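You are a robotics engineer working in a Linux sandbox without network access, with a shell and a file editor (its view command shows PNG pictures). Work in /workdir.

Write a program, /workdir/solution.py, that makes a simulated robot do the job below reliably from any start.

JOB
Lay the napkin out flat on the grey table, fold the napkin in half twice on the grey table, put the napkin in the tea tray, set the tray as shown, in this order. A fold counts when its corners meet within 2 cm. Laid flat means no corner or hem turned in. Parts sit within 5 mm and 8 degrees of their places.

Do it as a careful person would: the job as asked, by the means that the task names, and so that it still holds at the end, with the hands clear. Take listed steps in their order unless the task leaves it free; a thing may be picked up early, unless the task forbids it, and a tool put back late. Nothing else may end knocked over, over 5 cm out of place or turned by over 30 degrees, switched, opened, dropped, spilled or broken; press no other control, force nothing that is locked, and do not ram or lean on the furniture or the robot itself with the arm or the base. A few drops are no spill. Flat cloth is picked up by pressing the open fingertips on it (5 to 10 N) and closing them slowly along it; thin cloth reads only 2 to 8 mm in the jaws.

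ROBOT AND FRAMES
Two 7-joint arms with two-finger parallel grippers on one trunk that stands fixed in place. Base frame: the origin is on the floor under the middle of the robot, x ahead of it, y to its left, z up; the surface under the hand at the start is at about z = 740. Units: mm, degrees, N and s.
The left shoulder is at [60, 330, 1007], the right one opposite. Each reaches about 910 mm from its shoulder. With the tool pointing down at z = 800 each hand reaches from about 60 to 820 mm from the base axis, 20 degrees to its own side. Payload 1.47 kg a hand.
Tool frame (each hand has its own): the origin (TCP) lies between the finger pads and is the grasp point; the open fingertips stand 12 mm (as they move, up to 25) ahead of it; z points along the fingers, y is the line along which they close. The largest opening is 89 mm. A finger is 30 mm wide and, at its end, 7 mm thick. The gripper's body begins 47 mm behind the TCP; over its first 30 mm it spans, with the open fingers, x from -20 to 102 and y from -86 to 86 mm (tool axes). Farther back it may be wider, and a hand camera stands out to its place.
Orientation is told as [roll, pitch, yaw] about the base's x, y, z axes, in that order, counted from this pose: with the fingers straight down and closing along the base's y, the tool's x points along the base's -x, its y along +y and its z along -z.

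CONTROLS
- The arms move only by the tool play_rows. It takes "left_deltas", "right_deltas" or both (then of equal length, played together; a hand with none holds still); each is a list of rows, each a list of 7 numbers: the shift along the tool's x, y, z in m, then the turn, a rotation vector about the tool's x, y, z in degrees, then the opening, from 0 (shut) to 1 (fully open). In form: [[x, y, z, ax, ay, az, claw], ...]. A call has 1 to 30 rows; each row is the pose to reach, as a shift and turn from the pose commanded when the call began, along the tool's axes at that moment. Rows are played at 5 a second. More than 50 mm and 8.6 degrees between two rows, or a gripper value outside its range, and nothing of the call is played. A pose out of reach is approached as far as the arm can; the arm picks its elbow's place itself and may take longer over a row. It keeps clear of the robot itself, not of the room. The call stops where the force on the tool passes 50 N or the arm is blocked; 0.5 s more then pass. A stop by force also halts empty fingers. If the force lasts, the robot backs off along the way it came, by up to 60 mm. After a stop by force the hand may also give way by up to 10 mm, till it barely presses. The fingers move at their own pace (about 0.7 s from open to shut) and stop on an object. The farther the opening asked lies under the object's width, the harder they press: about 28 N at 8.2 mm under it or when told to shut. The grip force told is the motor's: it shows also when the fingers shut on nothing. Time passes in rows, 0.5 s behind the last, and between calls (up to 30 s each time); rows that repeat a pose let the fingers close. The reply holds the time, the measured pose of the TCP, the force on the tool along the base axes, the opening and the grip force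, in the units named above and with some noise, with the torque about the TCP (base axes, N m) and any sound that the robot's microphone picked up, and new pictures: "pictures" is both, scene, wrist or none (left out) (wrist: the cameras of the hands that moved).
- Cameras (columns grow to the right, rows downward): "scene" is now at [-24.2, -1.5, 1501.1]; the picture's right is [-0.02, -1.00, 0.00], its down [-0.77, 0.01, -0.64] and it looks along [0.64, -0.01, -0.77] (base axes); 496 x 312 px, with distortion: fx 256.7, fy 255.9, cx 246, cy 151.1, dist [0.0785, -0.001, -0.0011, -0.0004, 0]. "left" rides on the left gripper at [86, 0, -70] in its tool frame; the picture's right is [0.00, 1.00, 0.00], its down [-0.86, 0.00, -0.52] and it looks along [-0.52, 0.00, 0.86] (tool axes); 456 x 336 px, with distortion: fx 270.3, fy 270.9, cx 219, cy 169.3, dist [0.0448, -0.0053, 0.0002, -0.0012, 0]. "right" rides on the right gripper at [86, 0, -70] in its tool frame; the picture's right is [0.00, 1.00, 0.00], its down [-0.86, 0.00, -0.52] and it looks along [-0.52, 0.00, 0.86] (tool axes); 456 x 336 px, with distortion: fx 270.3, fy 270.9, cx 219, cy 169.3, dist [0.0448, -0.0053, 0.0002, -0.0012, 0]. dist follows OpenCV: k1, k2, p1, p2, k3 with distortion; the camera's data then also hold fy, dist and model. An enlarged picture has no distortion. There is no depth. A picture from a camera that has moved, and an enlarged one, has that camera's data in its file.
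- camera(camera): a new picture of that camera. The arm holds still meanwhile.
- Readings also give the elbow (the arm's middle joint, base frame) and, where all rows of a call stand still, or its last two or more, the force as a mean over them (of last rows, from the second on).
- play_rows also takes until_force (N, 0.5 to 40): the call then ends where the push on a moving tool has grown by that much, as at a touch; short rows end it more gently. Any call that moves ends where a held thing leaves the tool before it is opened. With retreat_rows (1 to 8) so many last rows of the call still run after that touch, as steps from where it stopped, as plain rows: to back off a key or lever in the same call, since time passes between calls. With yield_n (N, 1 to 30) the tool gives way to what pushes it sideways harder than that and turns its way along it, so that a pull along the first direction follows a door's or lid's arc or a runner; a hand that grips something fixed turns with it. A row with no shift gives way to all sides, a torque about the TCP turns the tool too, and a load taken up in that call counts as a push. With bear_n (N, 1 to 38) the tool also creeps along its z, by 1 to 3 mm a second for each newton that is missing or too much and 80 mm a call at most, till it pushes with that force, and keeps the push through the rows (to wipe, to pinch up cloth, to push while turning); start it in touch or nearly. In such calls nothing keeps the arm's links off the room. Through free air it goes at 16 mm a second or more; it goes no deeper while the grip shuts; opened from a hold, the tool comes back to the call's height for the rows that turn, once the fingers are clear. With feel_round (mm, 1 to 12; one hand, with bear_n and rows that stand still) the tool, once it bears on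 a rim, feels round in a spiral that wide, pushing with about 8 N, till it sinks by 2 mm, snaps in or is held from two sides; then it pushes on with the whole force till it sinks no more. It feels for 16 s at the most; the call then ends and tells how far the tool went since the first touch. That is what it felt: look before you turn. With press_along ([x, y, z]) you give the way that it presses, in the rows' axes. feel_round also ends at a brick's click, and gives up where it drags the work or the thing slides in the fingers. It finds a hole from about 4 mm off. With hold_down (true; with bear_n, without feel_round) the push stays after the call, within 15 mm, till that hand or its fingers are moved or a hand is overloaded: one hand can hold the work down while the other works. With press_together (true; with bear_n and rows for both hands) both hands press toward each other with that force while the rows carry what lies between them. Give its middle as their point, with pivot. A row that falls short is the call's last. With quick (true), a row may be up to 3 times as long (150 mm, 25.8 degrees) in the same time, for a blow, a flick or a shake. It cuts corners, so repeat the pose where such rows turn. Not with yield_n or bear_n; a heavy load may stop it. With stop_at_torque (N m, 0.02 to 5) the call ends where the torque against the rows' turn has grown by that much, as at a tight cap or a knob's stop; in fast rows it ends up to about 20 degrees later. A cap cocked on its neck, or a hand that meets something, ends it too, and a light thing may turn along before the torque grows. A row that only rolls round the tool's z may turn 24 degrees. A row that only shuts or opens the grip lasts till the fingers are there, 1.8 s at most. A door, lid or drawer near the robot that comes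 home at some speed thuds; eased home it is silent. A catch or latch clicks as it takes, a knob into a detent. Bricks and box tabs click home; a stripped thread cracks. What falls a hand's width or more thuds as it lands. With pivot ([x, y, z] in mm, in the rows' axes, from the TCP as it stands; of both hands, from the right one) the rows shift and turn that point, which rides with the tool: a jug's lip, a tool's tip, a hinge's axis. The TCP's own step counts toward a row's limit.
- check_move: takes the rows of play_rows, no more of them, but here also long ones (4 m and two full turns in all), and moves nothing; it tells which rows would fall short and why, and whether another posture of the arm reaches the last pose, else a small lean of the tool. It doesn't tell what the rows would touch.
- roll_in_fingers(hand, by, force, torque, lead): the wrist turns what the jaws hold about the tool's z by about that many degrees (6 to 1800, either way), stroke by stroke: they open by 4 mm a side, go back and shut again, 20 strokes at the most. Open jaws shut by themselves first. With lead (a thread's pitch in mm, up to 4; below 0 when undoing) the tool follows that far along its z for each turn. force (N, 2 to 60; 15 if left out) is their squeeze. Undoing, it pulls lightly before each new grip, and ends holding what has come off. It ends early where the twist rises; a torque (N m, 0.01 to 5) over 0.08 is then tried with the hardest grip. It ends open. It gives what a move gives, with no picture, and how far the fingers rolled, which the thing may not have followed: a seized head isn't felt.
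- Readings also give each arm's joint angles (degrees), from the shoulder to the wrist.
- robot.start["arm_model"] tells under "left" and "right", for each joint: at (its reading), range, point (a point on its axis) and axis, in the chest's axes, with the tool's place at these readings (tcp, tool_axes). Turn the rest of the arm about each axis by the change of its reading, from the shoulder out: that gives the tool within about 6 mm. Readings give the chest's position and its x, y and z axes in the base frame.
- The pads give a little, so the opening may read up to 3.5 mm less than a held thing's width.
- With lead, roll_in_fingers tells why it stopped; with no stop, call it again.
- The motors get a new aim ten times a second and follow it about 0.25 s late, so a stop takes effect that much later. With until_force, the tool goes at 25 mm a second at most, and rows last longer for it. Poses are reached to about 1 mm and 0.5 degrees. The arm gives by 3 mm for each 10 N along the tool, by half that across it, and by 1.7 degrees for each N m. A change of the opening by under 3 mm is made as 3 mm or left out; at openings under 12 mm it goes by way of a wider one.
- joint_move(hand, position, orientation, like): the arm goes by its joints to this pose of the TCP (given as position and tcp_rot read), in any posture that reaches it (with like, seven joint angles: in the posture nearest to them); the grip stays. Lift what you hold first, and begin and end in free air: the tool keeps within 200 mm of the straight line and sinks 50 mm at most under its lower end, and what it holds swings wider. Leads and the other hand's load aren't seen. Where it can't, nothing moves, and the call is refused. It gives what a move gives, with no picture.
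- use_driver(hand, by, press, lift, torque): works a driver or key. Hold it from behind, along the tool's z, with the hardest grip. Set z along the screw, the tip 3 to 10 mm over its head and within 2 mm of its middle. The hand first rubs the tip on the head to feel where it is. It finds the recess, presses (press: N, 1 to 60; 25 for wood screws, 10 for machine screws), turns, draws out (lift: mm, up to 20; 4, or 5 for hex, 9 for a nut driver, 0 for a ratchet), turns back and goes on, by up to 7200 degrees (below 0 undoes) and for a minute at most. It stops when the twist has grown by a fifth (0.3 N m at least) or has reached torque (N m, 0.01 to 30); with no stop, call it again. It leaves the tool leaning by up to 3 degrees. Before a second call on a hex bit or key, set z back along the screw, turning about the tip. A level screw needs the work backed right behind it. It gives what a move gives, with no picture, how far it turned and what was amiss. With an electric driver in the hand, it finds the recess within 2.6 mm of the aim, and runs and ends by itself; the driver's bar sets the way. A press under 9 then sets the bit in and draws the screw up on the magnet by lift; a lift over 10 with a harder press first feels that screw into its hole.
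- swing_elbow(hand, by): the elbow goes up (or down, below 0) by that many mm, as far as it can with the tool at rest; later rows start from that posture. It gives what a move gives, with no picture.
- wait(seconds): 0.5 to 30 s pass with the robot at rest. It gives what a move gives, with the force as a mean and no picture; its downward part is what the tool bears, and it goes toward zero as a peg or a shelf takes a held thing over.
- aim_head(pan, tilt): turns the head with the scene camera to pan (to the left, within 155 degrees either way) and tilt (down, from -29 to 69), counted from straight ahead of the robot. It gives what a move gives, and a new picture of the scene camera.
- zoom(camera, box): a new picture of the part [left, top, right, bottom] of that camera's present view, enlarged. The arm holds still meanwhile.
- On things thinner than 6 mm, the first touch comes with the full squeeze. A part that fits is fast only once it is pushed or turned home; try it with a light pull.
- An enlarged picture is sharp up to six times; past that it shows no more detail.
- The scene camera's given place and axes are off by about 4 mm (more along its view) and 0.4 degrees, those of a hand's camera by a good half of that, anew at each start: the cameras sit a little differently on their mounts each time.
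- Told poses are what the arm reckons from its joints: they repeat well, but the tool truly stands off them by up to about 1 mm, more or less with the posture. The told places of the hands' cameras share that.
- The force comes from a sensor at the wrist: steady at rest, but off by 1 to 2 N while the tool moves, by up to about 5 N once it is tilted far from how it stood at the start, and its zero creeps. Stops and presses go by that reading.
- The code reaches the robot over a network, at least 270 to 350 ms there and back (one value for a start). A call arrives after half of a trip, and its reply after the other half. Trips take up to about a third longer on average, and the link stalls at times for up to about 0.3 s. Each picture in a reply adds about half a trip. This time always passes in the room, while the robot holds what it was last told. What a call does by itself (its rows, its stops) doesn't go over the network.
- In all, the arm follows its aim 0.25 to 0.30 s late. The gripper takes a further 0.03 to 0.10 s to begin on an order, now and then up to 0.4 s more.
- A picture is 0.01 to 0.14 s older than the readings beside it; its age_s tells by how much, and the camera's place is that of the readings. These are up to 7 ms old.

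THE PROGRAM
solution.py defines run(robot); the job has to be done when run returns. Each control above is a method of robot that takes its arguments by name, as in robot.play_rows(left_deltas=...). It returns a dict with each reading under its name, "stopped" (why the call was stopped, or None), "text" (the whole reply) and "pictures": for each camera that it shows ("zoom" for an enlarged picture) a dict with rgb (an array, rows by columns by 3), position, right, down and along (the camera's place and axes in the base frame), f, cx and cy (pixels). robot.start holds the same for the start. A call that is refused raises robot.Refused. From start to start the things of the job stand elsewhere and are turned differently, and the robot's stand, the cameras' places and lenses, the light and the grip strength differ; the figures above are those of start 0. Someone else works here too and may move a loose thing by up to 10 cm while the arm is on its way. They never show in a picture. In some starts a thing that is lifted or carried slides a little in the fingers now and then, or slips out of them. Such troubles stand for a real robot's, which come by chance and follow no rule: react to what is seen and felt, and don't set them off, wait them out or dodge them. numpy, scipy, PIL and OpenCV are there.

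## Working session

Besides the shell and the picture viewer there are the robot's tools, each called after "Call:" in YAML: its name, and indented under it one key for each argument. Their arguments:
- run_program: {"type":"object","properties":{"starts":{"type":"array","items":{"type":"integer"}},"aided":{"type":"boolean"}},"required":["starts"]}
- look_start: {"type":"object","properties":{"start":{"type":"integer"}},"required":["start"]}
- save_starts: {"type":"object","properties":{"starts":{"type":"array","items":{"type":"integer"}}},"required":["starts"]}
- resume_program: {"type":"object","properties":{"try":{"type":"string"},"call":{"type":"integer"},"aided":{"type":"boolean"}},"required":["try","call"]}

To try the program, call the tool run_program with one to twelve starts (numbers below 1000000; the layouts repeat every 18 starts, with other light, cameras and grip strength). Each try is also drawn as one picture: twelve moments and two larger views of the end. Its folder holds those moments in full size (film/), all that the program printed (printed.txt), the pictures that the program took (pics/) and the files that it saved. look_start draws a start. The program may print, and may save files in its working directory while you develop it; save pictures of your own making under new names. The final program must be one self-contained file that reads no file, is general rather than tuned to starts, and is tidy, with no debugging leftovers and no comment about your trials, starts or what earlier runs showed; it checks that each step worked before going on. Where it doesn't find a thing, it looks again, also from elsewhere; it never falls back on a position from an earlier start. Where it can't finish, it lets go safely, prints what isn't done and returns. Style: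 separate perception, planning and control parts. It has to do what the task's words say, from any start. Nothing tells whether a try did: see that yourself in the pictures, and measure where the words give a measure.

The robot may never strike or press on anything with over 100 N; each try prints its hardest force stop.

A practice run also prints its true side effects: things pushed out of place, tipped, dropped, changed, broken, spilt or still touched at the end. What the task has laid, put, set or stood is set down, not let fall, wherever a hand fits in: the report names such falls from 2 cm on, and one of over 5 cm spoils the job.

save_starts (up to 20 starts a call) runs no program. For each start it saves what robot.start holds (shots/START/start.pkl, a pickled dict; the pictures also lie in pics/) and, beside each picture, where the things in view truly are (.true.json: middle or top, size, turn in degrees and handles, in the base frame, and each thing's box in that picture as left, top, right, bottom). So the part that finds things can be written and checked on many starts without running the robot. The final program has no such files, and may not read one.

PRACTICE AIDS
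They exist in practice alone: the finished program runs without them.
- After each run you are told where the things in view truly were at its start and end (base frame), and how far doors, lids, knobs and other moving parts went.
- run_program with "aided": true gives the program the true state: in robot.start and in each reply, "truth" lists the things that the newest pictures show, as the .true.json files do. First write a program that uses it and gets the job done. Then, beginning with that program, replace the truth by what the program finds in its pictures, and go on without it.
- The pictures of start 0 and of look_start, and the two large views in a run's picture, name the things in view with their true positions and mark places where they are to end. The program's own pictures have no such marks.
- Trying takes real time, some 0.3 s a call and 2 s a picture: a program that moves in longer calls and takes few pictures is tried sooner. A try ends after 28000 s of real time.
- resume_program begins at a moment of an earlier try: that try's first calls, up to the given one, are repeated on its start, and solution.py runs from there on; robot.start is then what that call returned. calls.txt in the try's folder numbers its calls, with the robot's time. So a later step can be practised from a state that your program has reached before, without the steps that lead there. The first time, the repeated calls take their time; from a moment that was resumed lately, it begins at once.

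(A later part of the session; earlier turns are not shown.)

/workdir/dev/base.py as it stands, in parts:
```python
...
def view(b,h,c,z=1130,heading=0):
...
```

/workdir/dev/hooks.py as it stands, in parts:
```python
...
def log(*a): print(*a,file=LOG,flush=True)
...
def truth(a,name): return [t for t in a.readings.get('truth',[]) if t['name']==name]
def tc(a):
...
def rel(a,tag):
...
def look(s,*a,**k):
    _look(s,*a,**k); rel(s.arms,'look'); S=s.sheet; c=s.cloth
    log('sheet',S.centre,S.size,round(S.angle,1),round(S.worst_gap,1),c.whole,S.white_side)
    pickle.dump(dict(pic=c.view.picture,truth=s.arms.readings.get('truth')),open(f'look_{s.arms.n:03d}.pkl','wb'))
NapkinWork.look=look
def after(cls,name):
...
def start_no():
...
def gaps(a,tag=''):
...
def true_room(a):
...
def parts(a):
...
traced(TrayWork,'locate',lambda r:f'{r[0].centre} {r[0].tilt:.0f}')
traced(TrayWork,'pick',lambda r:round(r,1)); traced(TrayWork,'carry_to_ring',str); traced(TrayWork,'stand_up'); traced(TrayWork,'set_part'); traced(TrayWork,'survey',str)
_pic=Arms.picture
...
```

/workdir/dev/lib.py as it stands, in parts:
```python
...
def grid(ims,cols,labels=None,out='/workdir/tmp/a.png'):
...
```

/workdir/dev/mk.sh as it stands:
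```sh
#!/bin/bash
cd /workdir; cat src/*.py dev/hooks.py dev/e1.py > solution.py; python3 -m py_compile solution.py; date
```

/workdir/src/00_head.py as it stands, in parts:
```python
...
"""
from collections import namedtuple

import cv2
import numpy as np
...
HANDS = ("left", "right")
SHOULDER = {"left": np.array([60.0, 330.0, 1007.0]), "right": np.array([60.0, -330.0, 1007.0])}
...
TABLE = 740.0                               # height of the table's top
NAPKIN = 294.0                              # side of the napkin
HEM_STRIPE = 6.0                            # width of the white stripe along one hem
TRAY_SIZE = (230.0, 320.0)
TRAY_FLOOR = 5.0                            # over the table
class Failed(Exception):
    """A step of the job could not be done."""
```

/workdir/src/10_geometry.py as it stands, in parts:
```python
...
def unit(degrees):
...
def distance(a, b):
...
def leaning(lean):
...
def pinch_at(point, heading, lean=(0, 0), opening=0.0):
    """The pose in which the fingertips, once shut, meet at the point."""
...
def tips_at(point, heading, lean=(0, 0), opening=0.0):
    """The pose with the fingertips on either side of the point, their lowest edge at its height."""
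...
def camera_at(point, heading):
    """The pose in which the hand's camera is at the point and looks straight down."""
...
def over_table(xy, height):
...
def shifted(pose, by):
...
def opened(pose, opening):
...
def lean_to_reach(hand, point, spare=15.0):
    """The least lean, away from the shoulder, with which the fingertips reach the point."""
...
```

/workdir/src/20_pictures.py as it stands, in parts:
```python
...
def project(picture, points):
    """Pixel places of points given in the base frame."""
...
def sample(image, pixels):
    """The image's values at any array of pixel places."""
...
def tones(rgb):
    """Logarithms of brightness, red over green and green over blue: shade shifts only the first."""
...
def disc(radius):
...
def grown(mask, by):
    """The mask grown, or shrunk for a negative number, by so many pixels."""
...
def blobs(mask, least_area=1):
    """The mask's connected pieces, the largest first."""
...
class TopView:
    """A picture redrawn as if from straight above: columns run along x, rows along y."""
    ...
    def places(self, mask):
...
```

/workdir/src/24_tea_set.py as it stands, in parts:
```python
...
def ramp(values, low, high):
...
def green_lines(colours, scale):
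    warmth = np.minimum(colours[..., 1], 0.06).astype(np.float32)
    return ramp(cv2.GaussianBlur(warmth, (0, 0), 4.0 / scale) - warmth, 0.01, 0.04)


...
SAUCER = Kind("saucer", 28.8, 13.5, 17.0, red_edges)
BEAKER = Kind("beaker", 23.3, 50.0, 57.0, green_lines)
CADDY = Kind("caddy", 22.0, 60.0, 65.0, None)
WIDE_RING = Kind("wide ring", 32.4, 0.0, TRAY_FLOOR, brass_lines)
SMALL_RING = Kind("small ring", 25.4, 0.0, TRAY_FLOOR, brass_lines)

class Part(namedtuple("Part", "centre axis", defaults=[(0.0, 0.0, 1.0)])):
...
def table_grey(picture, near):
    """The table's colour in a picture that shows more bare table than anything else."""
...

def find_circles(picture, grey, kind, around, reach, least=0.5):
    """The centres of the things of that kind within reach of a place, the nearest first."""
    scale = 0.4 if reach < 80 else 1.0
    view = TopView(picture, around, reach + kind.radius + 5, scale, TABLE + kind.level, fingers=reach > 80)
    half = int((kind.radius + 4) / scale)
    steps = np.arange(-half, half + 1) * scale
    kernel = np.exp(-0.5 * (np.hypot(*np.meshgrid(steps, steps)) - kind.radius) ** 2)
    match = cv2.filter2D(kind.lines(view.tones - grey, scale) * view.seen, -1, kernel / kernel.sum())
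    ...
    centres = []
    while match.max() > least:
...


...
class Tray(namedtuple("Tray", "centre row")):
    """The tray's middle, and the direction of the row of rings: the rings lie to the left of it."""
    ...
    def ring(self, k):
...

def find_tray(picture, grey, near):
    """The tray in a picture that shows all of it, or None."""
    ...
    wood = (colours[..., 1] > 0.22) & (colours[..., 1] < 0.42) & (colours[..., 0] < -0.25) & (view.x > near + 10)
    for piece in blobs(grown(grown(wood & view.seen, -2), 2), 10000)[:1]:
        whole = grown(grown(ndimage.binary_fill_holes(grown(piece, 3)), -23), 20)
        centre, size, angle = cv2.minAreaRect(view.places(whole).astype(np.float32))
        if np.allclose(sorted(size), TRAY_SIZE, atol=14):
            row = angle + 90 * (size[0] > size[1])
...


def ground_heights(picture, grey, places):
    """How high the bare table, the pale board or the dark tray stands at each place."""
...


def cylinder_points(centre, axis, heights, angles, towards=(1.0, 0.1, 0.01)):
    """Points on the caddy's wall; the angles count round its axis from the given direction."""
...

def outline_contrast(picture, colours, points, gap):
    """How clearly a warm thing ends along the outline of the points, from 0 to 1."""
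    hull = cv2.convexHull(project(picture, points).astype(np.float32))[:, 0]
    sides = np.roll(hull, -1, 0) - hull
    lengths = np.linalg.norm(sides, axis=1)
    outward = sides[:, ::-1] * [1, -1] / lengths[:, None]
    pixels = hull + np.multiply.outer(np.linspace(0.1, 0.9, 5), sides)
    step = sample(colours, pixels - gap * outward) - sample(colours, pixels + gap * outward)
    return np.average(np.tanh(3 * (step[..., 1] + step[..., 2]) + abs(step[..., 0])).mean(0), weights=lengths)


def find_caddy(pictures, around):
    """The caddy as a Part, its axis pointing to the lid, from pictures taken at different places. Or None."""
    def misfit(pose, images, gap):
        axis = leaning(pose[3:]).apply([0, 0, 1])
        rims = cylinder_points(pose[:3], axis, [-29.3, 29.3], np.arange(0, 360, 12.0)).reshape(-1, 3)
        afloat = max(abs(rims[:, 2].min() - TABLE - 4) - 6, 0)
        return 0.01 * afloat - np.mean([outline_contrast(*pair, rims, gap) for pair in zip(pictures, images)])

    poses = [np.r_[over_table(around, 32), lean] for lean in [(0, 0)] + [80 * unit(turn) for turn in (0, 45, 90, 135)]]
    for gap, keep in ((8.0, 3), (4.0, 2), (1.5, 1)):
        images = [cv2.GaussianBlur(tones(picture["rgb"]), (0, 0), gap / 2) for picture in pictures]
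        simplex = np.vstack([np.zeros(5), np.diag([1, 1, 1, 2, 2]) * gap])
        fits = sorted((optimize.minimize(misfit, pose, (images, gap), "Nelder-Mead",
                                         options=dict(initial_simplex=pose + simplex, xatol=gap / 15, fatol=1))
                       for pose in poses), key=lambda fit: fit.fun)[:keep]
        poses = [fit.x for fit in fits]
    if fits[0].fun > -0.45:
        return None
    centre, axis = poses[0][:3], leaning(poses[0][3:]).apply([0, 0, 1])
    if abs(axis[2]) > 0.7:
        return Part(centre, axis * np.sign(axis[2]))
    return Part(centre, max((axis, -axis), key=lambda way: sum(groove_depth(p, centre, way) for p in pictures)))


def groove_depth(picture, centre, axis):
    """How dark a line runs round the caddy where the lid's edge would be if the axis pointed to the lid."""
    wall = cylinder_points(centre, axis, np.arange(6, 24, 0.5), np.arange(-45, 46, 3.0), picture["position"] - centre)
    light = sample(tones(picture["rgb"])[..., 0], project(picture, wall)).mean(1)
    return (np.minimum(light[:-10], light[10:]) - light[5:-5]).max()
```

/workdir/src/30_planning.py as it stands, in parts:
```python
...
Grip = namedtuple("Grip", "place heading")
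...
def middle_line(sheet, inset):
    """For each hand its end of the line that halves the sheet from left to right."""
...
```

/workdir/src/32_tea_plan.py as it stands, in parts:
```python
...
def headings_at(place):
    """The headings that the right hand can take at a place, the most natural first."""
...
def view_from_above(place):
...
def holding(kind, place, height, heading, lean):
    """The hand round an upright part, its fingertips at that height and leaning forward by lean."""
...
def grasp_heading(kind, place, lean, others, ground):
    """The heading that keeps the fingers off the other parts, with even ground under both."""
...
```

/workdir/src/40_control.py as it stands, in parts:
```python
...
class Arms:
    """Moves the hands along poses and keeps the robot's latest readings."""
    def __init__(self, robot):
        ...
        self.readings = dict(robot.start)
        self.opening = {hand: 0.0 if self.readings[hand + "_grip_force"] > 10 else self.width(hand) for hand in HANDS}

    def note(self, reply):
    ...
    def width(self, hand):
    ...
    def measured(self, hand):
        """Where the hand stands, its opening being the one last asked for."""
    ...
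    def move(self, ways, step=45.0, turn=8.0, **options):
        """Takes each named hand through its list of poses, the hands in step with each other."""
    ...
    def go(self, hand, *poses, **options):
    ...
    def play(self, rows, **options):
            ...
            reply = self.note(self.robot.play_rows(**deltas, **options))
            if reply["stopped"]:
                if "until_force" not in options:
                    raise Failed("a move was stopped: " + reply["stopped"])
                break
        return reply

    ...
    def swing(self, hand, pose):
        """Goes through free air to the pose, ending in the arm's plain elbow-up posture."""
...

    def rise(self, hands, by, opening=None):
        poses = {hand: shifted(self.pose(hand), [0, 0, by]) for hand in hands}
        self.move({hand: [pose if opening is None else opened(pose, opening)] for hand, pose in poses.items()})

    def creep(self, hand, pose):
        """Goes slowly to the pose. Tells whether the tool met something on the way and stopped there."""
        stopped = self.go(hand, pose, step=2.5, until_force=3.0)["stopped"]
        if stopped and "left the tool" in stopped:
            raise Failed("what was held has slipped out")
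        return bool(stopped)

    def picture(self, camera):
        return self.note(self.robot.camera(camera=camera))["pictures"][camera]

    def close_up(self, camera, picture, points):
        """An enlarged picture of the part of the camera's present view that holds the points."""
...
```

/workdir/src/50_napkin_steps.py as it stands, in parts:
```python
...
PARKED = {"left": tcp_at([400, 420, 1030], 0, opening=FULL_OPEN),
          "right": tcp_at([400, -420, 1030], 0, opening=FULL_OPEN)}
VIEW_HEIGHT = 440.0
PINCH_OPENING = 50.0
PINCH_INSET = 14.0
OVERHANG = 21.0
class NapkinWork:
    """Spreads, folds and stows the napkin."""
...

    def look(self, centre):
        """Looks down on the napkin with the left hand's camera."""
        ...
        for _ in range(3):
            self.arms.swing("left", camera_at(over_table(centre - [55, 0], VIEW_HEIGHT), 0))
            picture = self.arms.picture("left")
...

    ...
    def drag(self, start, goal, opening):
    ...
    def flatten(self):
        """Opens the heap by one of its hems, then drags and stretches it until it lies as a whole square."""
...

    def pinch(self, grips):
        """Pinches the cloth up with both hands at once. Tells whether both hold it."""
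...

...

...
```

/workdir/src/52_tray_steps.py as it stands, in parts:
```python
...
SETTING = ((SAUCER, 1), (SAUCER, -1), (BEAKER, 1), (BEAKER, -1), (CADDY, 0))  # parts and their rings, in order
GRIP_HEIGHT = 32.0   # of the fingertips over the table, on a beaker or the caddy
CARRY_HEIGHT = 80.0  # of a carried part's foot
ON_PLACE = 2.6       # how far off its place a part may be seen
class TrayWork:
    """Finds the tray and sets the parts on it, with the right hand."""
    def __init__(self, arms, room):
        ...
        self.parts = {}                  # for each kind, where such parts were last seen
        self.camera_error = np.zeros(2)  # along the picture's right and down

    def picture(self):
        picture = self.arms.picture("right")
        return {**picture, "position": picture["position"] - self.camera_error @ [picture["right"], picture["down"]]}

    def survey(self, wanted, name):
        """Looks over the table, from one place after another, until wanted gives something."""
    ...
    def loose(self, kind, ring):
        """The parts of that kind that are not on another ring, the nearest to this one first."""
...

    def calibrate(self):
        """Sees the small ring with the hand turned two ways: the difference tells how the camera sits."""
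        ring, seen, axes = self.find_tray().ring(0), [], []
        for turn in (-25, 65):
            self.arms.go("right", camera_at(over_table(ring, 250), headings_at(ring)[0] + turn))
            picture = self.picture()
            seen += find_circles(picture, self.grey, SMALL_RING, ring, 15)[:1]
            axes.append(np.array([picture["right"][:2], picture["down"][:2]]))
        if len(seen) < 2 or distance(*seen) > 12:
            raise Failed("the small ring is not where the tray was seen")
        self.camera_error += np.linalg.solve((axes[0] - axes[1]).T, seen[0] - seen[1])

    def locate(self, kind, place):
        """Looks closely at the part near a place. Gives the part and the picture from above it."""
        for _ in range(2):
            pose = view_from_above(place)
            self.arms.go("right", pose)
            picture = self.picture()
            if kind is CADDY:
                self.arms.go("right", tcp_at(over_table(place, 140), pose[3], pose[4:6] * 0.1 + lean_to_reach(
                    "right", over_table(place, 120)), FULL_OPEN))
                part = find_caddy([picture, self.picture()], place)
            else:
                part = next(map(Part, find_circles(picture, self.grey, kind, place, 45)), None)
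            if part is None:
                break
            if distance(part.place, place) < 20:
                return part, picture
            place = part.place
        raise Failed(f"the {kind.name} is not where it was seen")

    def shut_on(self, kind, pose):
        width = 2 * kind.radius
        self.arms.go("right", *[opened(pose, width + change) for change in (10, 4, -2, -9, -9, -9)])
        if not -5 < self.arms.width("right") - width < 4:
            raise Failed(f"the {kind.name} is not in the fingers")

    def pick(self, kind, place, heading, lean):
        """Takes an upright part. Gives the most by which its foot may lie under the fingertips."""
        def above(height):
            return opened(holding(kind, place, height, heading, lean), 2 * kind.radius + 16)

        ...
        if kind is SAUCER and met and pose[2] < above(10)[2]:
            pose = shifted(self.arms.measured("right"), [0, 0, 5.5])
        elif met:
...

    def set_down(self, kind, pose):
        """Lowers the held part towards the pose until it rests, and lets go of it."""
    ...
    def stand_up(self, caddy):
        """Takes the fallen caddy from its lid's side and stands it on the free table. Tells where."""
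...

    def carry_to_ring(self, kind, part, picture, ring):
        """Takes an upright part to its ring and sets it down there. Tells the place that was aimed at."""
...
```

```bash
cd /workdir && for s in 35 21; do grep -E "FAIL|pick|locate|carry|STOP" runs/038_start$s/log.txt | cut -c1-90 | sed 's/ t [0-9.]* / /' | head -21; done;  grep -E "FAIL|pick|locate" runs/038_start25/log.txt | sed -n 7,10p; cat > tmp/pics.py <<'E'
exec(open('/workdir/dev/lib.py').read())
ims=[];L=[]
for a in sys.argv[2:]:
    r,s,n=a.split(':'); f=sorted(glob.glob(f'/workdir/runs/{r}_start{s}/pic_*.pkl'),key=lambda f:abs(int(f[-7:-4])-int(n)))[0]
    ims.append(pickle.load(open(f,'rb'))['pic']['rgb'][:,:,::-1]); L.append(f'{s}:{f[-7:-4]}')
grid(ims,int(sys.argv[1]),L)
E
cp tmp/pics.py dev/pics.py; python3 dev/pics.py 3 038:19:72 038:35:15 038:35:200 
```

```text
locate n 11 saucer [ 341.7 -244.3] 0 w 88.9
pick n 14 saucer 11.3 w 58.0
carry_to_ring n 20 saucer [ 630.2 -226.4] w 67.0
locate n 22 saucer [ 629.  -225.6] 0 w 88.9
locate n 26 saucer [ 347.7 -121.3] 0 w 88.9
pick n 29 saucer 11.0 w 58.0
carry_to_ring n 35 saucer [ 484.4 -227.7] w 66.2
locate n 37 saucer [ 482.6 -226.2] 0 w 88.6
locate n 41 beaker [ 342.  -316.4] 0 w 88.6
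pick n 44 beaker 31.8 w 47.2
carry_to_ring n 50 beaker [ 629.3 -225.8] w 56.2
locate n 52 beaker [ 630.7 -225.5] 0 w 88.6
locate n 56 beaker [ 342.1 -384.3] 0 w 88.6
pick n 59 beaker 31.8 w 47.5
carry_to_ring n 65 beaker [ 483.4 -226.8] w 55.1
locate n 67 beaker [ 488.5 -226.4] 0 w 88.9
pick n 70 beaker 31.1 w 47.2
carry_to_ring n 76 beaker [ 483.8 -226.7] w 55.1
locate n 78 beaker [ 485.9 -226. ] 0 w 88.9
locate n 84 caddy [ 366.5 -536.6  760.2] 91 w 88.9
locate n 95 caddy [409.1  39.4 768.3] 2 w 88.9
locate n 11 saucer [529.2 -32.9] 0 w 88.7
pick n 14 saucer 2.9 w 57.5
carry_to_ring n 20 saucer [ 596.9 -158.1] w 66.6
locate n 22 saucer [ 600.5 -158.8] 0 w 88.7
pick n 25 saucer 13.1 w 57.5
carry_to_ring n 31 saucer [ 596.3 -159. ] w 67.3
locate n 33 saucer [ 598.9 -159. ] 0 w 88.7
pick n 36 saucer 12.7 w 57.1
carry_to_ring n 42 saucer [ 595.6 -159.9] w 66.3
locate n 44 saucer [ 597.2 -160.6] 0 w 88.7
locate n 48 saucer [ 341.5 -196.4] 0 w 88.7
pick n 51 saucer 12.6 w 58.1
carry_to_ring n 57 saucer [ 448.9 -160.8] w 66.6
locate n 59 saucer [ 451.3 -161.2] 0 w 88.7
locate n 63 beaker [ 341.5 -268.5] 0 w 88.7
pick n 66 beaker 32.2 w 48.3
carry_to_ring n 72 beaker [ 597.1 -161.2] w 57.1
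locate n 74 beaker [ 598.2 -162.7] 0 w 88.7
locate n 78 beaker [ 360.  -370.5] 0 w 88.7
pick n 81 beaker 32.6 w 47.6
carry_to_ring n 87 beaker [ 451.2 -162. ] w 55.8
locate n 41 t 83.6 beaker [ 416.  -419.6] 0 w 88.7
FAIL 44 the beaker is not in the fingers
locate n 51 t 104.3 beaker [ 417.9 -639. ] 0 w 88.7
pick n 54 t 114.4 beaker 31.4 w 47.1
```

View /workdir/tmp/a.png

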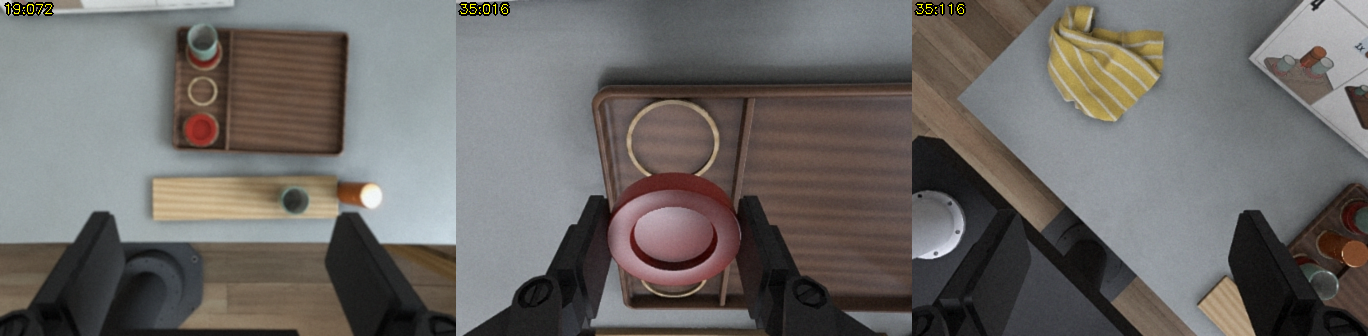

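```bash
cd /workdir && cat > tmp/t3.py <<'E'
exec(open('/workdir/dev/lib.py').read())
def green2(c,scale):
    w=np.minimum(c[...,1],0.12).astype(np.float32)
    return ramp(cv2.GaussianBlur(w,(0,0),5.0/scale)-w,0.003,0.025)
def green3(c,scale):
    w=cv2.GaussianBlur(c[...,1].astype(np.float32),(0,0),1/scale)
    return ramp(cv2.morphologyEx(w,cv2.MORPH_BLACKHAT,disc(7/scale)),0.012,0.04)*(w<0.07)
def scores(p,grey,f,T,near):
    v=TopView(p,p['position'],450,1.0,TABLE+57,fingers=True); st=np.arange(-27,28.); k=np.exp(-0.5*(np.hypot(*np.meshgrid(st,st))-23.3)**2)
    m=cv2.filter2D(f(v.tones-grey,1.0)*v.seen,-1,k/k.sum()); m[v.x<near+20]=0; good=[]
    for t in T:
        d=np.hypot(v.x-t['centre'][0],v.y-t['centre'][1]); good.append(m[d<12].max() if (d<12).any() else 0); m[d<37]=0
    return min(good),m.max()
for d in sorted(glob.glob('runs/035*')+glob.glob('runs/038*')):
    R=[]
    for f in glob.glob(d+'/over.pkl')+glob.glob(d+'/pic_*.pkl'):
        D=pickle.load(open(f,'rb')); p=D['pic']
        if p['position'][2]<1200 or abs(p['position'][1]+300)>130: continue
        near=[t for t in D['truth'] if t['name']=='grey table'][0]['top'][0]-339.5; grey=table_grey(p,near)
        T=[t for t in D['truth'] if 'beaker' in t['name']]
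        R.append([scores(p,grey,f,T,near) for f in (green_lines,green2,green3)])
    R=np.array(R); print(d[-2:],*[f'{R[:,i,0].min():.2f}/{R[:,i,1].max():.2f}' for i in range(3)],end=' | ')
E
python3 tmp/t3.py
```

```text
t0 0.80/0.27 0.94/0.48 0.92/0.48 | t1 0.85/0.38 0.95/0.53 0.95/0.38 | 10 0.72/0.26 0.95/0.56 0.93/0.34 | 12 0.65/0.21 0.92/0.52 0.86/0.26 | 13 0.51/0.20 0.63/0.47 0.65/0.25 | 15 0.71/0.15 0.86/0.45 0.87/0.18 | 16 0.73/0.29 0.94/0.55 0.93/0.35 | 17 0.65/0.26 0.89/0.55 0.80/0.32 | t2 0.32/0.14 0.40/0.42 0.43/0.18 | t3 0.78/0.20 0.94/0.58 0.94/0.34 | t7 0.75/0.17 0.90/0.62 0.90/0.21 | t8 0.77/0.26 0.94/0.45 0.95/0.32 | 19 0.40/0.29 0.82/0.53 0.71/0.40 | 20 0.66/0.20 0.86/0.50 0.80/0.23 | 21 0.66/0.19 0.89/0.57 0.85/0.23 | 25 0.49/0.19 0.89/0.59 0.79/0.25 | 26 0.65/0.24 0.88/0.49 0.81/0.33 | 35 0.55/0.28 0.87/0.50 0.78/0.37 | 
```

```bash
cd /workdir && sed -n '42,47p' runs/038_start25/calls.txt | cut -c1-200; ls runs/038_start25; python3 dev/pics.py 3 038:25:41 038:25:48 038:25:66
```

```text
42 87.2 s play_rows
43 91.5 s play_rows
44 94.4 s play_rows
45 95.8 s play_rows
46 97.1 s play_rows
47 99.0 s joint_move
calls.txt
film
film.png
log.txt
pic_003.pkl
pic_005.pkl
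pic_007.pkl
pic_009.pkl
pic_011.pkl
pic_016.pkl
pic_022.pkl
pic_024.pkl
pic_026.pkl
pic_031.pkl
pic_037.pkl
pic_039.pkl
pic_041.pkl
pic_049.pkl
pic_051.pkl
pic_056.pkl
pic_062.pkl
pic_064.pkl
pic_066.pkl
pic_068.pkl
pic_073.pkl
pic_079.pkl
pic_081.pkl
pic_083.pkl
pic_085.pkl
pic_094.pkl
pic_096.pkl
pic_101.pkl
pic_107.pkl
pic_109.pkl
pic_111.pkl
pic_113.pkl
pic_115.pkl
pic_117.pkl
pics
printed.txt
solution.py
```

View /workdir/tmp/a.png

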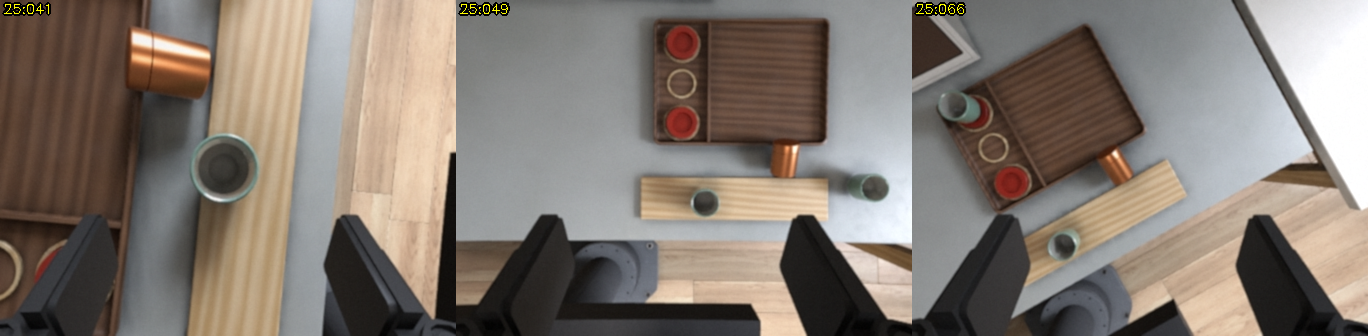

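```bash
cd /workdir && python3 - <<'E'
s=open('src/24_tea_set.py').read()
s=s.replace('''    warmth = np.minimum(colours[..., 1], 0.06).astype(np.float32)
    return ramp(cv2.GaussianBlur(warmth, (0, 0), 4.0 / scale) - warmth, 0.01, 0.04)''','''    warmth = cv2.GaussianBlur(colours[..., 1].astype(np.float32), (0, 0), 1.0 / scale)
    dip = cv2.morphologyEx(warmth, cv2.MORPH_BLACKHAT, disc(7 / scale))
    return ramp(dip, 0.012, 0.04 if scale > 0.7 else 0.08) * (warmth < 0.07)''')
s=s.replace("reach, least=0.5):","reach, least=0.55):")
s=s.replace('''    for piece in blobs(grown(grown(wood & view.seen, -2), 2), 10000)[:1]:
        whole = grown(grown(ndimage.binary_fill_holes(grown(piece, 3)), -23), 20)
        centre, size, angle = cv2.minAreaRect(view.places(whole).astype(np.float32))
''','''    for piece in blobs(grown(grown(wood & view.seen, -1), 3), 6000)[:1]:
        whole = grown(grown(ndimage.binary_fill_holes(grown(piece, 28)), -45), 15)
        if not whole.any():
            break
        centre, size, angle = cv2.minAreaRect(view.places(whole).astype(np.float32))
''')
open('src/24_tea_set.py','w').write(s)
s=open('src/52_tray_steps.py').read()
a=s.index('    def carry_to_ring')
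s=s[:a]+'''    def aim(self, kind, ring):
        """Looks down on the ring, or the saucer, that the part is to stand on. Tells its middle."""
        for _ in range(2):
            place = self.tray.ring(ring)
            pose = view_from_above(place)
            self.arms.go("right", shifted(pose, [*-25 * unit(pose[3]), 0]))
            for centre in find_circles(self.picture(), self.grey, STANDS_ON[kind], place, 30, 0.45):
                return centre
            self.find_tray()
        raise Failed(f"the place for the {kind.name} is not to be seen")

    def carry(self, kind, part, picture, ring, goal):
        """Takes an upright part to the goal on its ring and sets it down. Tells the goal as last seen."""
        facing = (self.tray.row + 90) % 180 - 90
        lean = 1.15 * np.linalg.norm(lean_to_reach("right", over_table(goal, CARRY_HEIGHT + GRIP_HEIGHT)))
        if distance(part.place, goal) < 20:
            heading, play = facing, 10
        else:
            others = [place for places in self.parts.values() for place in places if distance(place, part.place) > 35]
            ground = partial(ground_heights, picture, self.grey)
            heading, play = grasp_heading(kind, part.place, lean, others, ground), 16
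        depth = self.pick(kind, part.place, heading, lean, play)

        def held(place, foot, heading=facing):
            return opened(holding(kind, place, foot + depth, heading, lean), 2 * kind.radius - 9)

        self.arms.go("right", held(part.place, CARRY_HEIGHT, heading), held(goal, CARRY_HEIGHT), step=35, turn=7)
        if not find_circles(self.picture(), self.grey, STANDS_ON[kind], goal, 7, 0.35):
            goal = self.aim(kind, ring)
        self.arms.go("right", held(goal, CARRY_HEIGHT), held(goal, 22), step=30)
        self.set_down(kind, held(goal, -14))
        return goal

    def set_part(self, kind, ring):
        """Brings a part to its ring, and corrects it until it is seen to sit there."""
        place = self.survey(lambda: self.loose(kind, ring), kind.name)[0]
        goal = self.goals.get((kind, ring)) if distance(place, self.tray.ring(ring)) < 25 else None
        goal = self.aim(kind, ring) if goal is None else goal
        for _ in range(5):
            self.goals[kind, ring] = goal
            part, picture = self.locate(kind, place)
            if part.tilt > 8:
                place = self.stand_up(part)
            elif distance(part.place, goal) < ON_PLACE:
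                return
            else:
                place = goal = self.carry(kind, part, picture, ring, goal)
        raise Failed(f"the {kind.name} does not sit in its place")
'''
s=s.replace('''GRIP_HEIGHT = 32.0 ''','''STANDS_ON = {SAUCER: WIDE_RING, BEAKER: SAUCER._replace(level=TRAY_FLOOR + SAUCER.height), CADDY: SMALL_RING}
GRIP_HEIGHT = 32.0 ''')
s=s.replace('''        self.camera_error = np.zeros(2) ''','''        self.goals = {}                  # for each part and ring, the place measured for it
        self.camera_error = np.zeros(2) ''')
s=s.replace("def pick(self, kind, place, heading, lean):","def pick(self, kind, place, heading, lean, play):").replace("heading, lean), 2 * kind.radius + 16)","heading, lean), 2 * kind.radius + play)")
s=s.replace("[0, 0, 5.5])","[0, 0, 1.5 + play / 4])").replace("(10, 4, -2, -9, -9, -9)","(8, 3, -2, -9, -9, -9)")
open('src/52_tray_steps.py','w').write(s)
s=open('src/00_head.py').read()
s=s.replace("from collections import namedtuple\n","from collections import namedtuple\nfrom functools import partial\n")
open('src/00_head.py','w').write(s)
s=open('src/24_tea_set.py').read()
s=s.replace("32.4, 0.0, TRAY_FLOOR,","32.4, 2.0, TRAY_FLOOR + 2,").replace("25.4, 0.0, TRAY_FLOOR,","25.4, 2.0, TRAY_FLOOR + 2,")
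open('src/24_tea_set.py','w').write(s)
s=open('dev/hooks.py').read().replace("'carry_to_ring'","'carry'")
open('dev/hooks.py','w').write(s)
E
cp dev/e1.py dev/e_tray.py
cat > tmp/t3.py <<'E'
exec(open('/workdir/dev/lib.py').read())
E=[]
for d in sorted(glob.glob('runs/035*')+glob.glob('runs/038*')):
    R=[]
    for f in sorted(glob.glob(d+'/over.pkl')+glob.glob(d+'/pic_*.pkl')):
        D=pickle.load(open(f,'rb')); p=D['pic']
        if p['position'][2]<1200 or abs(p['position'][1]+300)>130: continue
        near=[t for t in D['truth'] if t['name']=='grey table'][0]['top'][0]-339.5; grey=table_grey(p,near)
        tr=[t for t in D['truth'] if t['name']=='tea tray' and 'centre' in t][0]; t=find_tray(p,grey,near)
        R.append(None if t is None else round(distance(t.ring(1),Tray(np.array(tr['centre'][:2]),tr['yaw']+90).ring(1))))
    print(d[-2:],*R,end=' | ')
    for f in glob.glob(d+'/top*.pkl'):
        D=pickle.load(open(f,'rb')); p=D['pic']
        for t in D['truth']:
            if 'beaker' in t['name'] and distance(t['centre'][:2],p['position'][:2])<10:
                a=find_circles(p,grey,BEAKER,t['centre'][:2],45); E.append(len(a) and round(distance(a[0],t['centre'][:2]),1))
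print(E)
E
python3 tmp/t3.py
```

```text
t0 2 | t1 1 | 10 6 | 12 3 | 13 3 | 15 1 | 16 2 | 17 2 | t2 2 | t3 3 | t7 4 | t8 1 | 19 3 3 3 2 2 3 2 2 2 3 3 | 20 2 1 1 1 2 2 None | 21 4 3 2 2 2 2 2 | 25 3 2 None None 3 3 2 4 | 26 2 2 2 2 3 3 2 | 35 6 4 5 4 5 5 5 | [0.9, 1.2, 2.2, 2.8, 2.4, 1.9, 1.3, 4.0, 1.1, 3.4, 2.7, 0.1, 3.9, 3.6, 2.1, 3.8, 0.7, 0.5, 2.5, 1.7, 2.2, 1.6, 0.4, 1.5]
```

```bash
cd /workdir && python3 - <<'E'
s=open('src/24_tea_set.py').read()
a=s.index('def find_tray'); b=s.index('def ground_heights')
c=s.index('def outline_contrast'); d=s.index('def groove_depth')
fit='''def outline_contrast(picture, colours, points, gap):
    """How clearly a warm thing ends along the outline of the points, from 0 to 1."""
    hull = cv2.convexHull(project(picture, points).astype(np.float32))[:, 0]
    sides = np.roll(hull, -1, 0) - hull
    lengths = np.linalg.norm(sides, axis=1)
    outward = sides[:, ::-1] * [1, -1] / lengths[:, None]
    pixels = hull + np.multiply.outer(np.linspace(0.05, 0.95, 10), sides)
    step = sample(colours, pixels - gap * outward) - sample(colours, pixels + gap * outward)
    return np.average(np.tanh(3 * (step[..., 1] + step[..., 2]) + abs(step[..., 0])).mean(0), weights=lengths)


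def fit_outline(pictures, shape, guesses):
    """The pose at which the points shape(pose) outline a warm thing resting on the table or the board. Or None."""
    def misfit(pose, images, gap):
        points = shape(pose)
        afloat = max(abs(points[:, 2].min() - TABLE - 4) - 6, 0)
        return 0.01 * afloat - np.mean([outline_contrast(*pair, points, gap) for pair in zip(pictures, images)])

    for gap, keep in ((8.0, 3), (4.0, 2), (1.5, 1)):
        images = [cv2.GaussianBlur(tones(picture["rgb"]), (0, 0), gap / 2) for picture in pictures]
        steps = np.eye(len(guesses[0]) + 1)[:, 1:] * 1.5 * gap
        fits = sorted((optimize.minimize(misfit, guess, (images, gap), "Nelder-Mead",
                                         options=dict(initial_simplex=guess + steps, xatol=gap / 15, fatol=1))
                       for guess in guesses), key=lambda fit: fit.fun)[:keep]
        guesses = [fit.x for fit in fits]
    return guesses[0] if fits[0].fun < -0.45 else None


def find_tray(picture, grey, near):
    """The tray in a picture that shows most of it, or None."""
    def shape(pose):
        corners = [Tray(pose[:2], pose[2]).place(*corner) for corner in np.array(TRAY_SIZE) / 2 * CORNERS]
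        return np.array([over_table(corner, height) for corner in corners for height in (8, 17)])

    view = TopView(picture, picture["position"], 450, 1.5, TABLE + 15, fingers=True)
    colours = view.tones - grey
    wood = (colours[..., 1] > 0.22) & (colours[..., 1] < 0.42) & (colours[..., 0] < -0.25) & (view.x > near + 10)
    pieces = blobs(grown(grown(wood & view.seen, -2), 4), 6000)
    if not pieces:
        return None
    centre, _, angle = cv2.minAreaRect(view.places(pieces[0]).astype(np.float32))
    pose = fit_outline([picture], shape, [np.r_[centre, angle + turn] for turn in (0, 90)])
    if pose is None:
        return None
    trays = [Tray(pose[:2], (pose[2] + 90) % 180 + turn) for turn in (-90, 90)]
    return max(trays, key=lambda tray: sum(len(find_circles(picture, grey, kind, tray.ring(k), 12, 0.4))
                                           for k, kind in ((-1, WIDE_RING), (0, SMALL_RING), (1, WIDE_RING))))


'''
cad='''def find_caddy(pictures, around):
    """The caddy as a Part, its axis pointing to the lid, from pictures taken at different places. Or None."""
    def shape(pose):
        axis = leaning(pose[3:]).apply([0, 0, 1])
        return cylinder_points(pose[:3], axis, [-29.3, 29.3], np.arange(0, 360, 15.0)).reshape(-1, 3)

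    leans = [(0, 0)] + [80 * unit(turn) for turn in (0, 45, 90, 135)]
    pose = fit_outline(pictures, shape, [np.r_[over_table(around, 32), lean] for lean in leans])
    if pose is None:
        return None
    centre, axis = pose[:3], leaning(pose[3:]).apply([0, 0, 1])
    if abs(axis[2]) > 0.7:
        return Part(centre, axis * np.sign(axis[2]))
    return Part(centre, max((axis, -axis), key=lambda way: sum(groove_depth(p, centre, way) for p in pictures)))


'''
s=s[:a]+fit+s[b:c]+cad+s[d:]
open('src/24_tea_set.py','w').write(s)
s=open('src/00_head.py').read()
s=s.replace("TRAY_SIZE =","CORNERS = np.array([(1, 1), (-1, 1), (-1, -1), (1, -1)])\nTRAY_SIZE =")
open('src/00_head.py','w').write(s)
E
python3 tmp/t3.py | cut -c1-420; sed -i 's/ {Q:.2f}//' tmp/t2.py; python3 tmp/t2.py | grep -o "C\[.*" | cut -c1-48
```

```text
t0 2 | t1 1 | 10 7 | 12 3 | 13 3 | 15 1 | 16 2 | 17 1 | t2 1 | t3 4 | t7 3 | t8 1 | 19 2 1 2 1 2 2 2 2 2 2 2 | 20 1 1 1 1 1 1 2 | 21 3 3 2 2 2 2 3 | 25 3 3 3 3 3 4 4 3 | 26 3 3 3 3 2 3 2 | 35 4 4 4 4 4 4 4 | [0.9, 1.2, 2.2, 2.8, 2.4, 1.9, 1.3, 4.0, 1.1, 3.4, 2.7, 0.1, 3.9, 3.6, 2.1, 3.8, 0.7, 0.5, 2.5, 1.7, 2.2, 1.6, 0.4, 1.5]
C[-1.   0.1  0.3] tilt 1/0 az 108 gr [(0.0), (-0
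C[-2.  -1.5  1. ] tilt 13/14 az -92 gr [(-0.0), 
C[-0.5 -0.5 -2.4] tilt 3/0 az 86 gr [(-0.06), (-
C[ 1.5  0.1 -0.2] tilt 2/0 az 101 gr [(-0.01), (
C[-2.  -1.7  0. ] tilt 66/66 az 3 gr [(0.39), (-
C[ 0.5  0.5 -0.9] tilt 88/90 az -87 gr [(0.42), 
C[ 0.3  2.3 -0.5] tilt 1/0 az 67 gr [(-0.03), (-
C[-1.4 -0.7 -1.3] tilt 89/90 az -88 gr [(0.17), 
C[-1.1  0.   0.8] tilt 5/0 az 158 gr [(-0.0), (-
C[ 2.6 -1.9  0.7] tilt 1/0 az 99 gr [(-0.04), (-
C[-1.  -3.3 -0.8] tilt 89/90 az -97 gr [(0.27), 
C[ 0.9  0.6 -1.2] tilt 88/90 az -85 gr [(0.36), 
```

```bash
cd /workdir && python3 - <<'E'
s=open('src/40_control.py').read()
s=s.replace('''        self.opening = {hand: 0.0 if''','''        self.camera_error = {hand: np.zeros(2) for hand in HANDS}  # along the picture's right and down
        self.opening = {hand: 0.0 if''')
s=s.replace('''    def picture(self, camera):
        return self.note(self.robot.camera(camera=camera))["pictures"][camera]
''','''    def picture(self, hand):
        picture = self.note(self.robot.camera(camera=hand))["pictures"][hand]
        error = self.camera_error[hand] @ [picture["right"], picture["down"]]
        return {**picture, "position": picture["position"] - error}

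    def calibrate(self, hand, pictures, places):
        """Learns how the camera sits from where one thing is seen in two pictures with different headings."""
        first, second = (np.array([picture["right"][:2], picture["down"][:2]]) for picture in pictures)
        error = np.linalg.solve((first - second).T, places[0] - places[1])
        if np.linalg.norm(error) > 9:
            raise Failed("a thing has moved between two pictures")
        self.camera_error[hand] += error
''')
s=s[:s.index('    def close_up')].rstrip()+'\n\n\n'
s=s.replace('''            if reply["stopped"]:
                if "until_force" not in options:
                    raise Failed("a move was stopped: " + reply["stopped"])
                break
''','''            if reply["stopped"] and "left the tool" in reply["stopped"]:
                raise Slipped("what was held has slipped out")
            if reply["stopped"]:
                if "until_force" not in options:
                    raise Failed("a move was stopped: " + reply["stopped"])
                break
''')
s=s.replace('''        stopped = self.go(hand, pose, step=2.5, until_force=3.0)["stopped"]
        if stopped and "left the tool" in stopped:
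            raise Failed("what was held has slipped out")
        return bool(stopped)
''','''        return bool(self.go(hand, pose, step=2.5, until_force=3.0)["stopped"])
''')
s=s.replace('''        poses = {hand: shifted(self.pose(hand), [0, 0, by]) for hand in hands}
        self.move({hand: [pose if opening is None else opened(pose, opening)] for hand, pose in poses.items()})
''','''        """Lifts the hands straight up, whether or not they lose hold of something on the way."""
        poses = {hand: shifted(self.pose(hand), [0, 0, by]) for hand in hands}
        for _ in range(3):
            with suppress(Slipped):
                return self.move({hand: [pose] for hand, pose in poses.items()})
''').replace("def rise(self, hands, by, opening=None)","def rise(self, hands, by)")
open('src/40_control.py','w').write(s)
s=open('src/00_head.py').read()
s=s.replace("from functools","from contextlib import suppress\nfrom functools")
s=s.rstrip()+'''


class Slipped(Failed):
    """What a hand held has left it."""


'''
open('src/00_head.py','w').write(s)
s=open('src/52_tray_steps.py').read()
s=s.replace('''        self.camera_error = np.zeros(2)  # along the picture's right and down
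''','')
s=s.replace('''        picture = self.arms.picture("right")
        return {**picture, "position": picture["position"] - self.camera_error @ [picture["right"], picture["down"]]}
''','''        return self.arms.picture("right")
''')
a=s.index("        ring, seen, axes"); b=s.index("    def locate")
s=s[:a]+'''        ring, pictures, places = self.find_tray().ring(0), [], []
        for turn in (-25, 65):
            self.arms.go("right", camera_at(over_table(ring, 250), headings_at(ring)[0] + turn))
            pictures.append(self.picture())
            places += find_circles(pictures[-1], self.grey, SMALL_RING, ring, 15)[:1]
        if len(places) < 2:
            raise Failed("the small ring is not where the tray was seen")
        self.arms.calibrate("right", pictures, places)

'''+s[b:]
open('src/52_tray_steps.py','w').write(s)

s=open('src/50_napkin_steps.py').read()
s=s.replace("PINCH_OPENING = 50.0","PINCH_OPENING = 84.0")
s=s.replace('''    def look(self, centre):''','''    def look(self, centre, heading=0.0):''').replace("camera_at(over_table(centre - [55, 0], VIEW_HEIGHT), 0))","camera_at(over_table(centre - 55 * unit(heading), VIEW_HEIGHT), heading))")
a=s.index('    def pinch')
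s=s[:a]+'''    def calibrate(self):
        """Sees the flat napkin with the hand turned two ways: the difference tells how the camera sits."""
        pictures, places = [], []
        for heading in (-75, 0):
            self.look(self.sheet.centre, heading)
            pictures.append(self.cloth.view.picture)
            places.append(self.cloth.centre)
        self.arms.calibrate("left", pictures, places)
        self.look(self.sheet.centre)

    def pinch(self, grips, opening=PINCH_OPENING, force=10):
        """Presses the open fingertips on the cloth, shuts them slowly and lifts a little."""
        def tips(hand, height, now=opening):
            return opened(tips_at(over_table(grips[hand].place, height), grips[hand].heading, opening=opening), now)

        self.arms.move({h: [tips(h, 130), tips(h, 12)] for h in grips})
        closing = [opening] * 7 + list(np.linspace(opening, 0, 21)) + [0, 0]
        self.arms.move({h: [tips(h, 5, now) for now in closing] for h in grips}, bear_n=force)
        self.arms.rise(grips, 30)

    def fold_once(self):
        """Lifts the flat napkin by its middle line and lays it down doubled, the fold towards the robot."""
        near, lane = self.room.near, self.room.right + NAPKIN / 2
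        for _ in range(3):
            if distance(middle_line(self.sheet, PINCH_INSET)["right"].place, SHOULDER["right"][:2]) < 700:
                break
            start = self.sheet.centre - (self.sheet.size[1] / 2 - 30) * self.sheet.normals[1]
            self.drag(Grip(start, 90 + self.sheet.angle), Grip(np.array([near + 165, self.room.right + 30]), 90), 80)
        grips = middle_line(self.sheet, PINCH_INSET)
        self.pinch(grips)
        if min(map(self.arms.width, HANDS)) < 0.7:
            raise Failed("the napkin's middle could not be pinched")
        half = distance(grips["left"].place, grips["right"].place) / 2
        centre, angle = self.sheet.centre, self.sheet.angle
        path = [(*centre, 145, angle, 0), (near + 245, lane, 145, 0, 10), (near + 217, lane, 117, 0, 10),
                (near + 160, lane, 62, 0, 12), (near + 110, lane, 26, 0, 15), (near + 80, lane, 10, 0, 18)]

        def pose(hand, x, y, height, turn, lean):
            point = over_table([x, y] + (half if hand == "left" else -half) * unit(turn + 90), height)
            needed = lean_to_reach(hand, point)
            return pinch_at(point, turn + 90, needed if needed[0] > lean else (lean, 0))

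        ways = {hand: [pose(hand, *step) for step in path] for hand in HANDS}
        self.arms.move(ways, step=20, turn=4)
        release = ((0, 0, 12), (4, 0, 24), (14, 1, 28), (34, 10, 28), (44, 35, 28), (20, 110, 40))
        self.arms.move({h: [opened(shifted(ways[h][-1], [-back, 0, up]), opening) for back, up, opening in release]
                        for h in HANDS}, step=20)
        self.look(np.array([near + 120, lane]))

    def fold_again(self):
        """Slides the strip's left end over the table's edge, takes it by its faces and lays it on the other end."""
        edge, x = self.room.left, self.room.near + 95
        length = self.sheet.size[1]
        for _ in range(3):
            start = self.sheet.corners[2:].mean(0) + (length - 50) * self.sheet.normals[1]
            self.drag(Grip(start, 90 + self.sheet.angle), Grip(np.array([x, edge + OVERHANG - 50]), 90), 80)
            right_end, along = self.sheet.corners[2:].mean(0), self.sheet.normals[1]
            if abs(right_end[1] + length - edge - OVERHANG) < 6 and abs(self.sheet.angle) < 2.5:
                break

        def pose(run, height, lean, opening):
            place = right_end + run * along + 8 * self.sheet.normals[0]
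            return pinch_at(over_table(place, height), self.sheet.angle, lean * along, opening)

        run = edge - right_end[1]
        self.arms.go("left", pose(run + 30, 130, -50, 64), pose(run + 36, 3, -65, 64), pose(run + 10, 1, -65, 64))
        if self.arms.creep("left", pose(run - 6, 1, -65, 64)):
            run += (self.arms.measured("left") - pose(run, 1, -65, 64))[:2] @ along
        log('edge',run+right_end[1]-edge)
        start, end = run + 9, length - run - 9
        self.arms.go("left", *[pose(start, 1, -65, opening) for opening in (64, 64, 40, 20, 8, 0, 0, 0)], step=12)
        if self.arms.width("left") < 0.7:
            raise Failed("the strip's end is not in the fingers")
        rel(self.arms,'grip2')
        path = ((.02, 20, -55), (.15, 50, -30), (.35, 75, 0), (.6, 75, 20), (.85, 45, 40), (1, 20, 50))
        self.arms.go("left", *[pose(start + share * (end - start), height, lean, 0) for share, height, lean in path], step=20)
        self.arms.go("left", pose(end, 20, 50, 20), pose(end, 20, 50, 20), pose(end - 30, 40, 50, 20),
                     pose(end - 40, 120, 30, 40), step=15)
        self.look(right_end + [0, 73])
'''
open('src/50_napkin_steps.py','w').write(s)
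s=open('dev/hooks.py').read()
s=s.replace("    pickle.dump(dict(pic=c.view.picture,truth=s.arms.readings.get('truth')),open(f'look_{s.arms.n:03d}.pkl','wb'))\n","    pickle.dump(dict(pic=c.view.picture,truth=s.arms.readings.get('truth')),open(f'look_{s.arms.n:03d}.pkl','wb'))\n")
open('dev/hooks.py','w').write(s)
E
cat > dev/e1.py <<'E'
for m in ('pinch',): after(NapkinWork,m)
def stow(w,tray,V):
    a=w.arms; off,turn,op=V
    spot=np.array([w.room.near+110,max(w.room.right+90,60)])
    w.drag(Grip(w.sheet.centre,90+w.sheet.angle),Grip(spot,90),80); gaps(a,'d')
    a.swing('left',PARKED['left']); S=w.sheet; h=S.angle+turn; u=unit(h+90 if turn==0 else h+90)
    w.pinch({'right':Grip(S.centre+off*u,h)},op); 
    f=tray.row+turn; u=unit(f+90); rest=73+off-op/2
    def pose(p,z,o=0): q=over_table(p,z); return pinch_at(q,f,lean_to_reach('right',q),o)
    p0=a.pose('right'); p0[2]=740+rest+75; end=tray.bed+off*u
    if off==0: way=[pose(end,rest+50),pose(end,20)]
    else: way=[pose(end-(rest+10)*u,rest+50),pose(end-(rest+10)*u,rest+15),pose(end-25*u,35),pose(end,20)]
    a.go('right',p0,way[0],step=30); a.picture('left'); rel(a,'carried')
    a.go('right',*way[1:],step=15); 
    if off==0: a.go('right',*[pose(end,12)]*3,*[pose(end,12,o) for o in np.linspace(0,op,12)],bear_n=3)
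    else: a.go('right',pose(end,18,14),pose(end+5*u,18,26),pose(end+25*u,30,26),step=15)
    a.rise(['right'],100)
    a.go('right',camera_at(over_table(tray.bed-[30,0],300),0)); p=a.picture('right'); rel(a,'stowed'); gaps(a,'3')
    pickle.dump(dict(pic=p,truth=a.readings.get('truth')),open(f'look_{a.n:03d}.pkl','wb'))
@guarded
def run(robot):
    a=Arms(robot); w=NapkinWork(a); w.room=true_room(a); c=np.array(truth(a,'napkin')[0]['centre'][:2])
    t=TrayWork(a,w.room); a.swing('left',PARKED['left']); tray=t.find_tray()
    a.swing('right',PARKED['right']); a.swing('left',camera_at(over_table([470,280],520),0)); a.picture('left')
    w.look(c)
    w.flatten(); C=tc(a); log('FLAT',np.round(np.linalg.norm(C-np.roll(C,-1,0),axis=1)),C[:,2]-740)
    w.calibrate(); log('cal',a.camera_error['left'],w.sheet.centre-tc(a).mean(0)[:2])
    w.fold_once(); gaps(a,'1')
    w.fold_again(); gaps(a,'2')
    stow(w,tray,[(0,0,70),(0,90,70),(36,0,50),(36,90,50)][start_no()//18%4])
E
bash dev/mk.sh
```

```text
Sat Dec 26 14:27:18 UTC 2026
```

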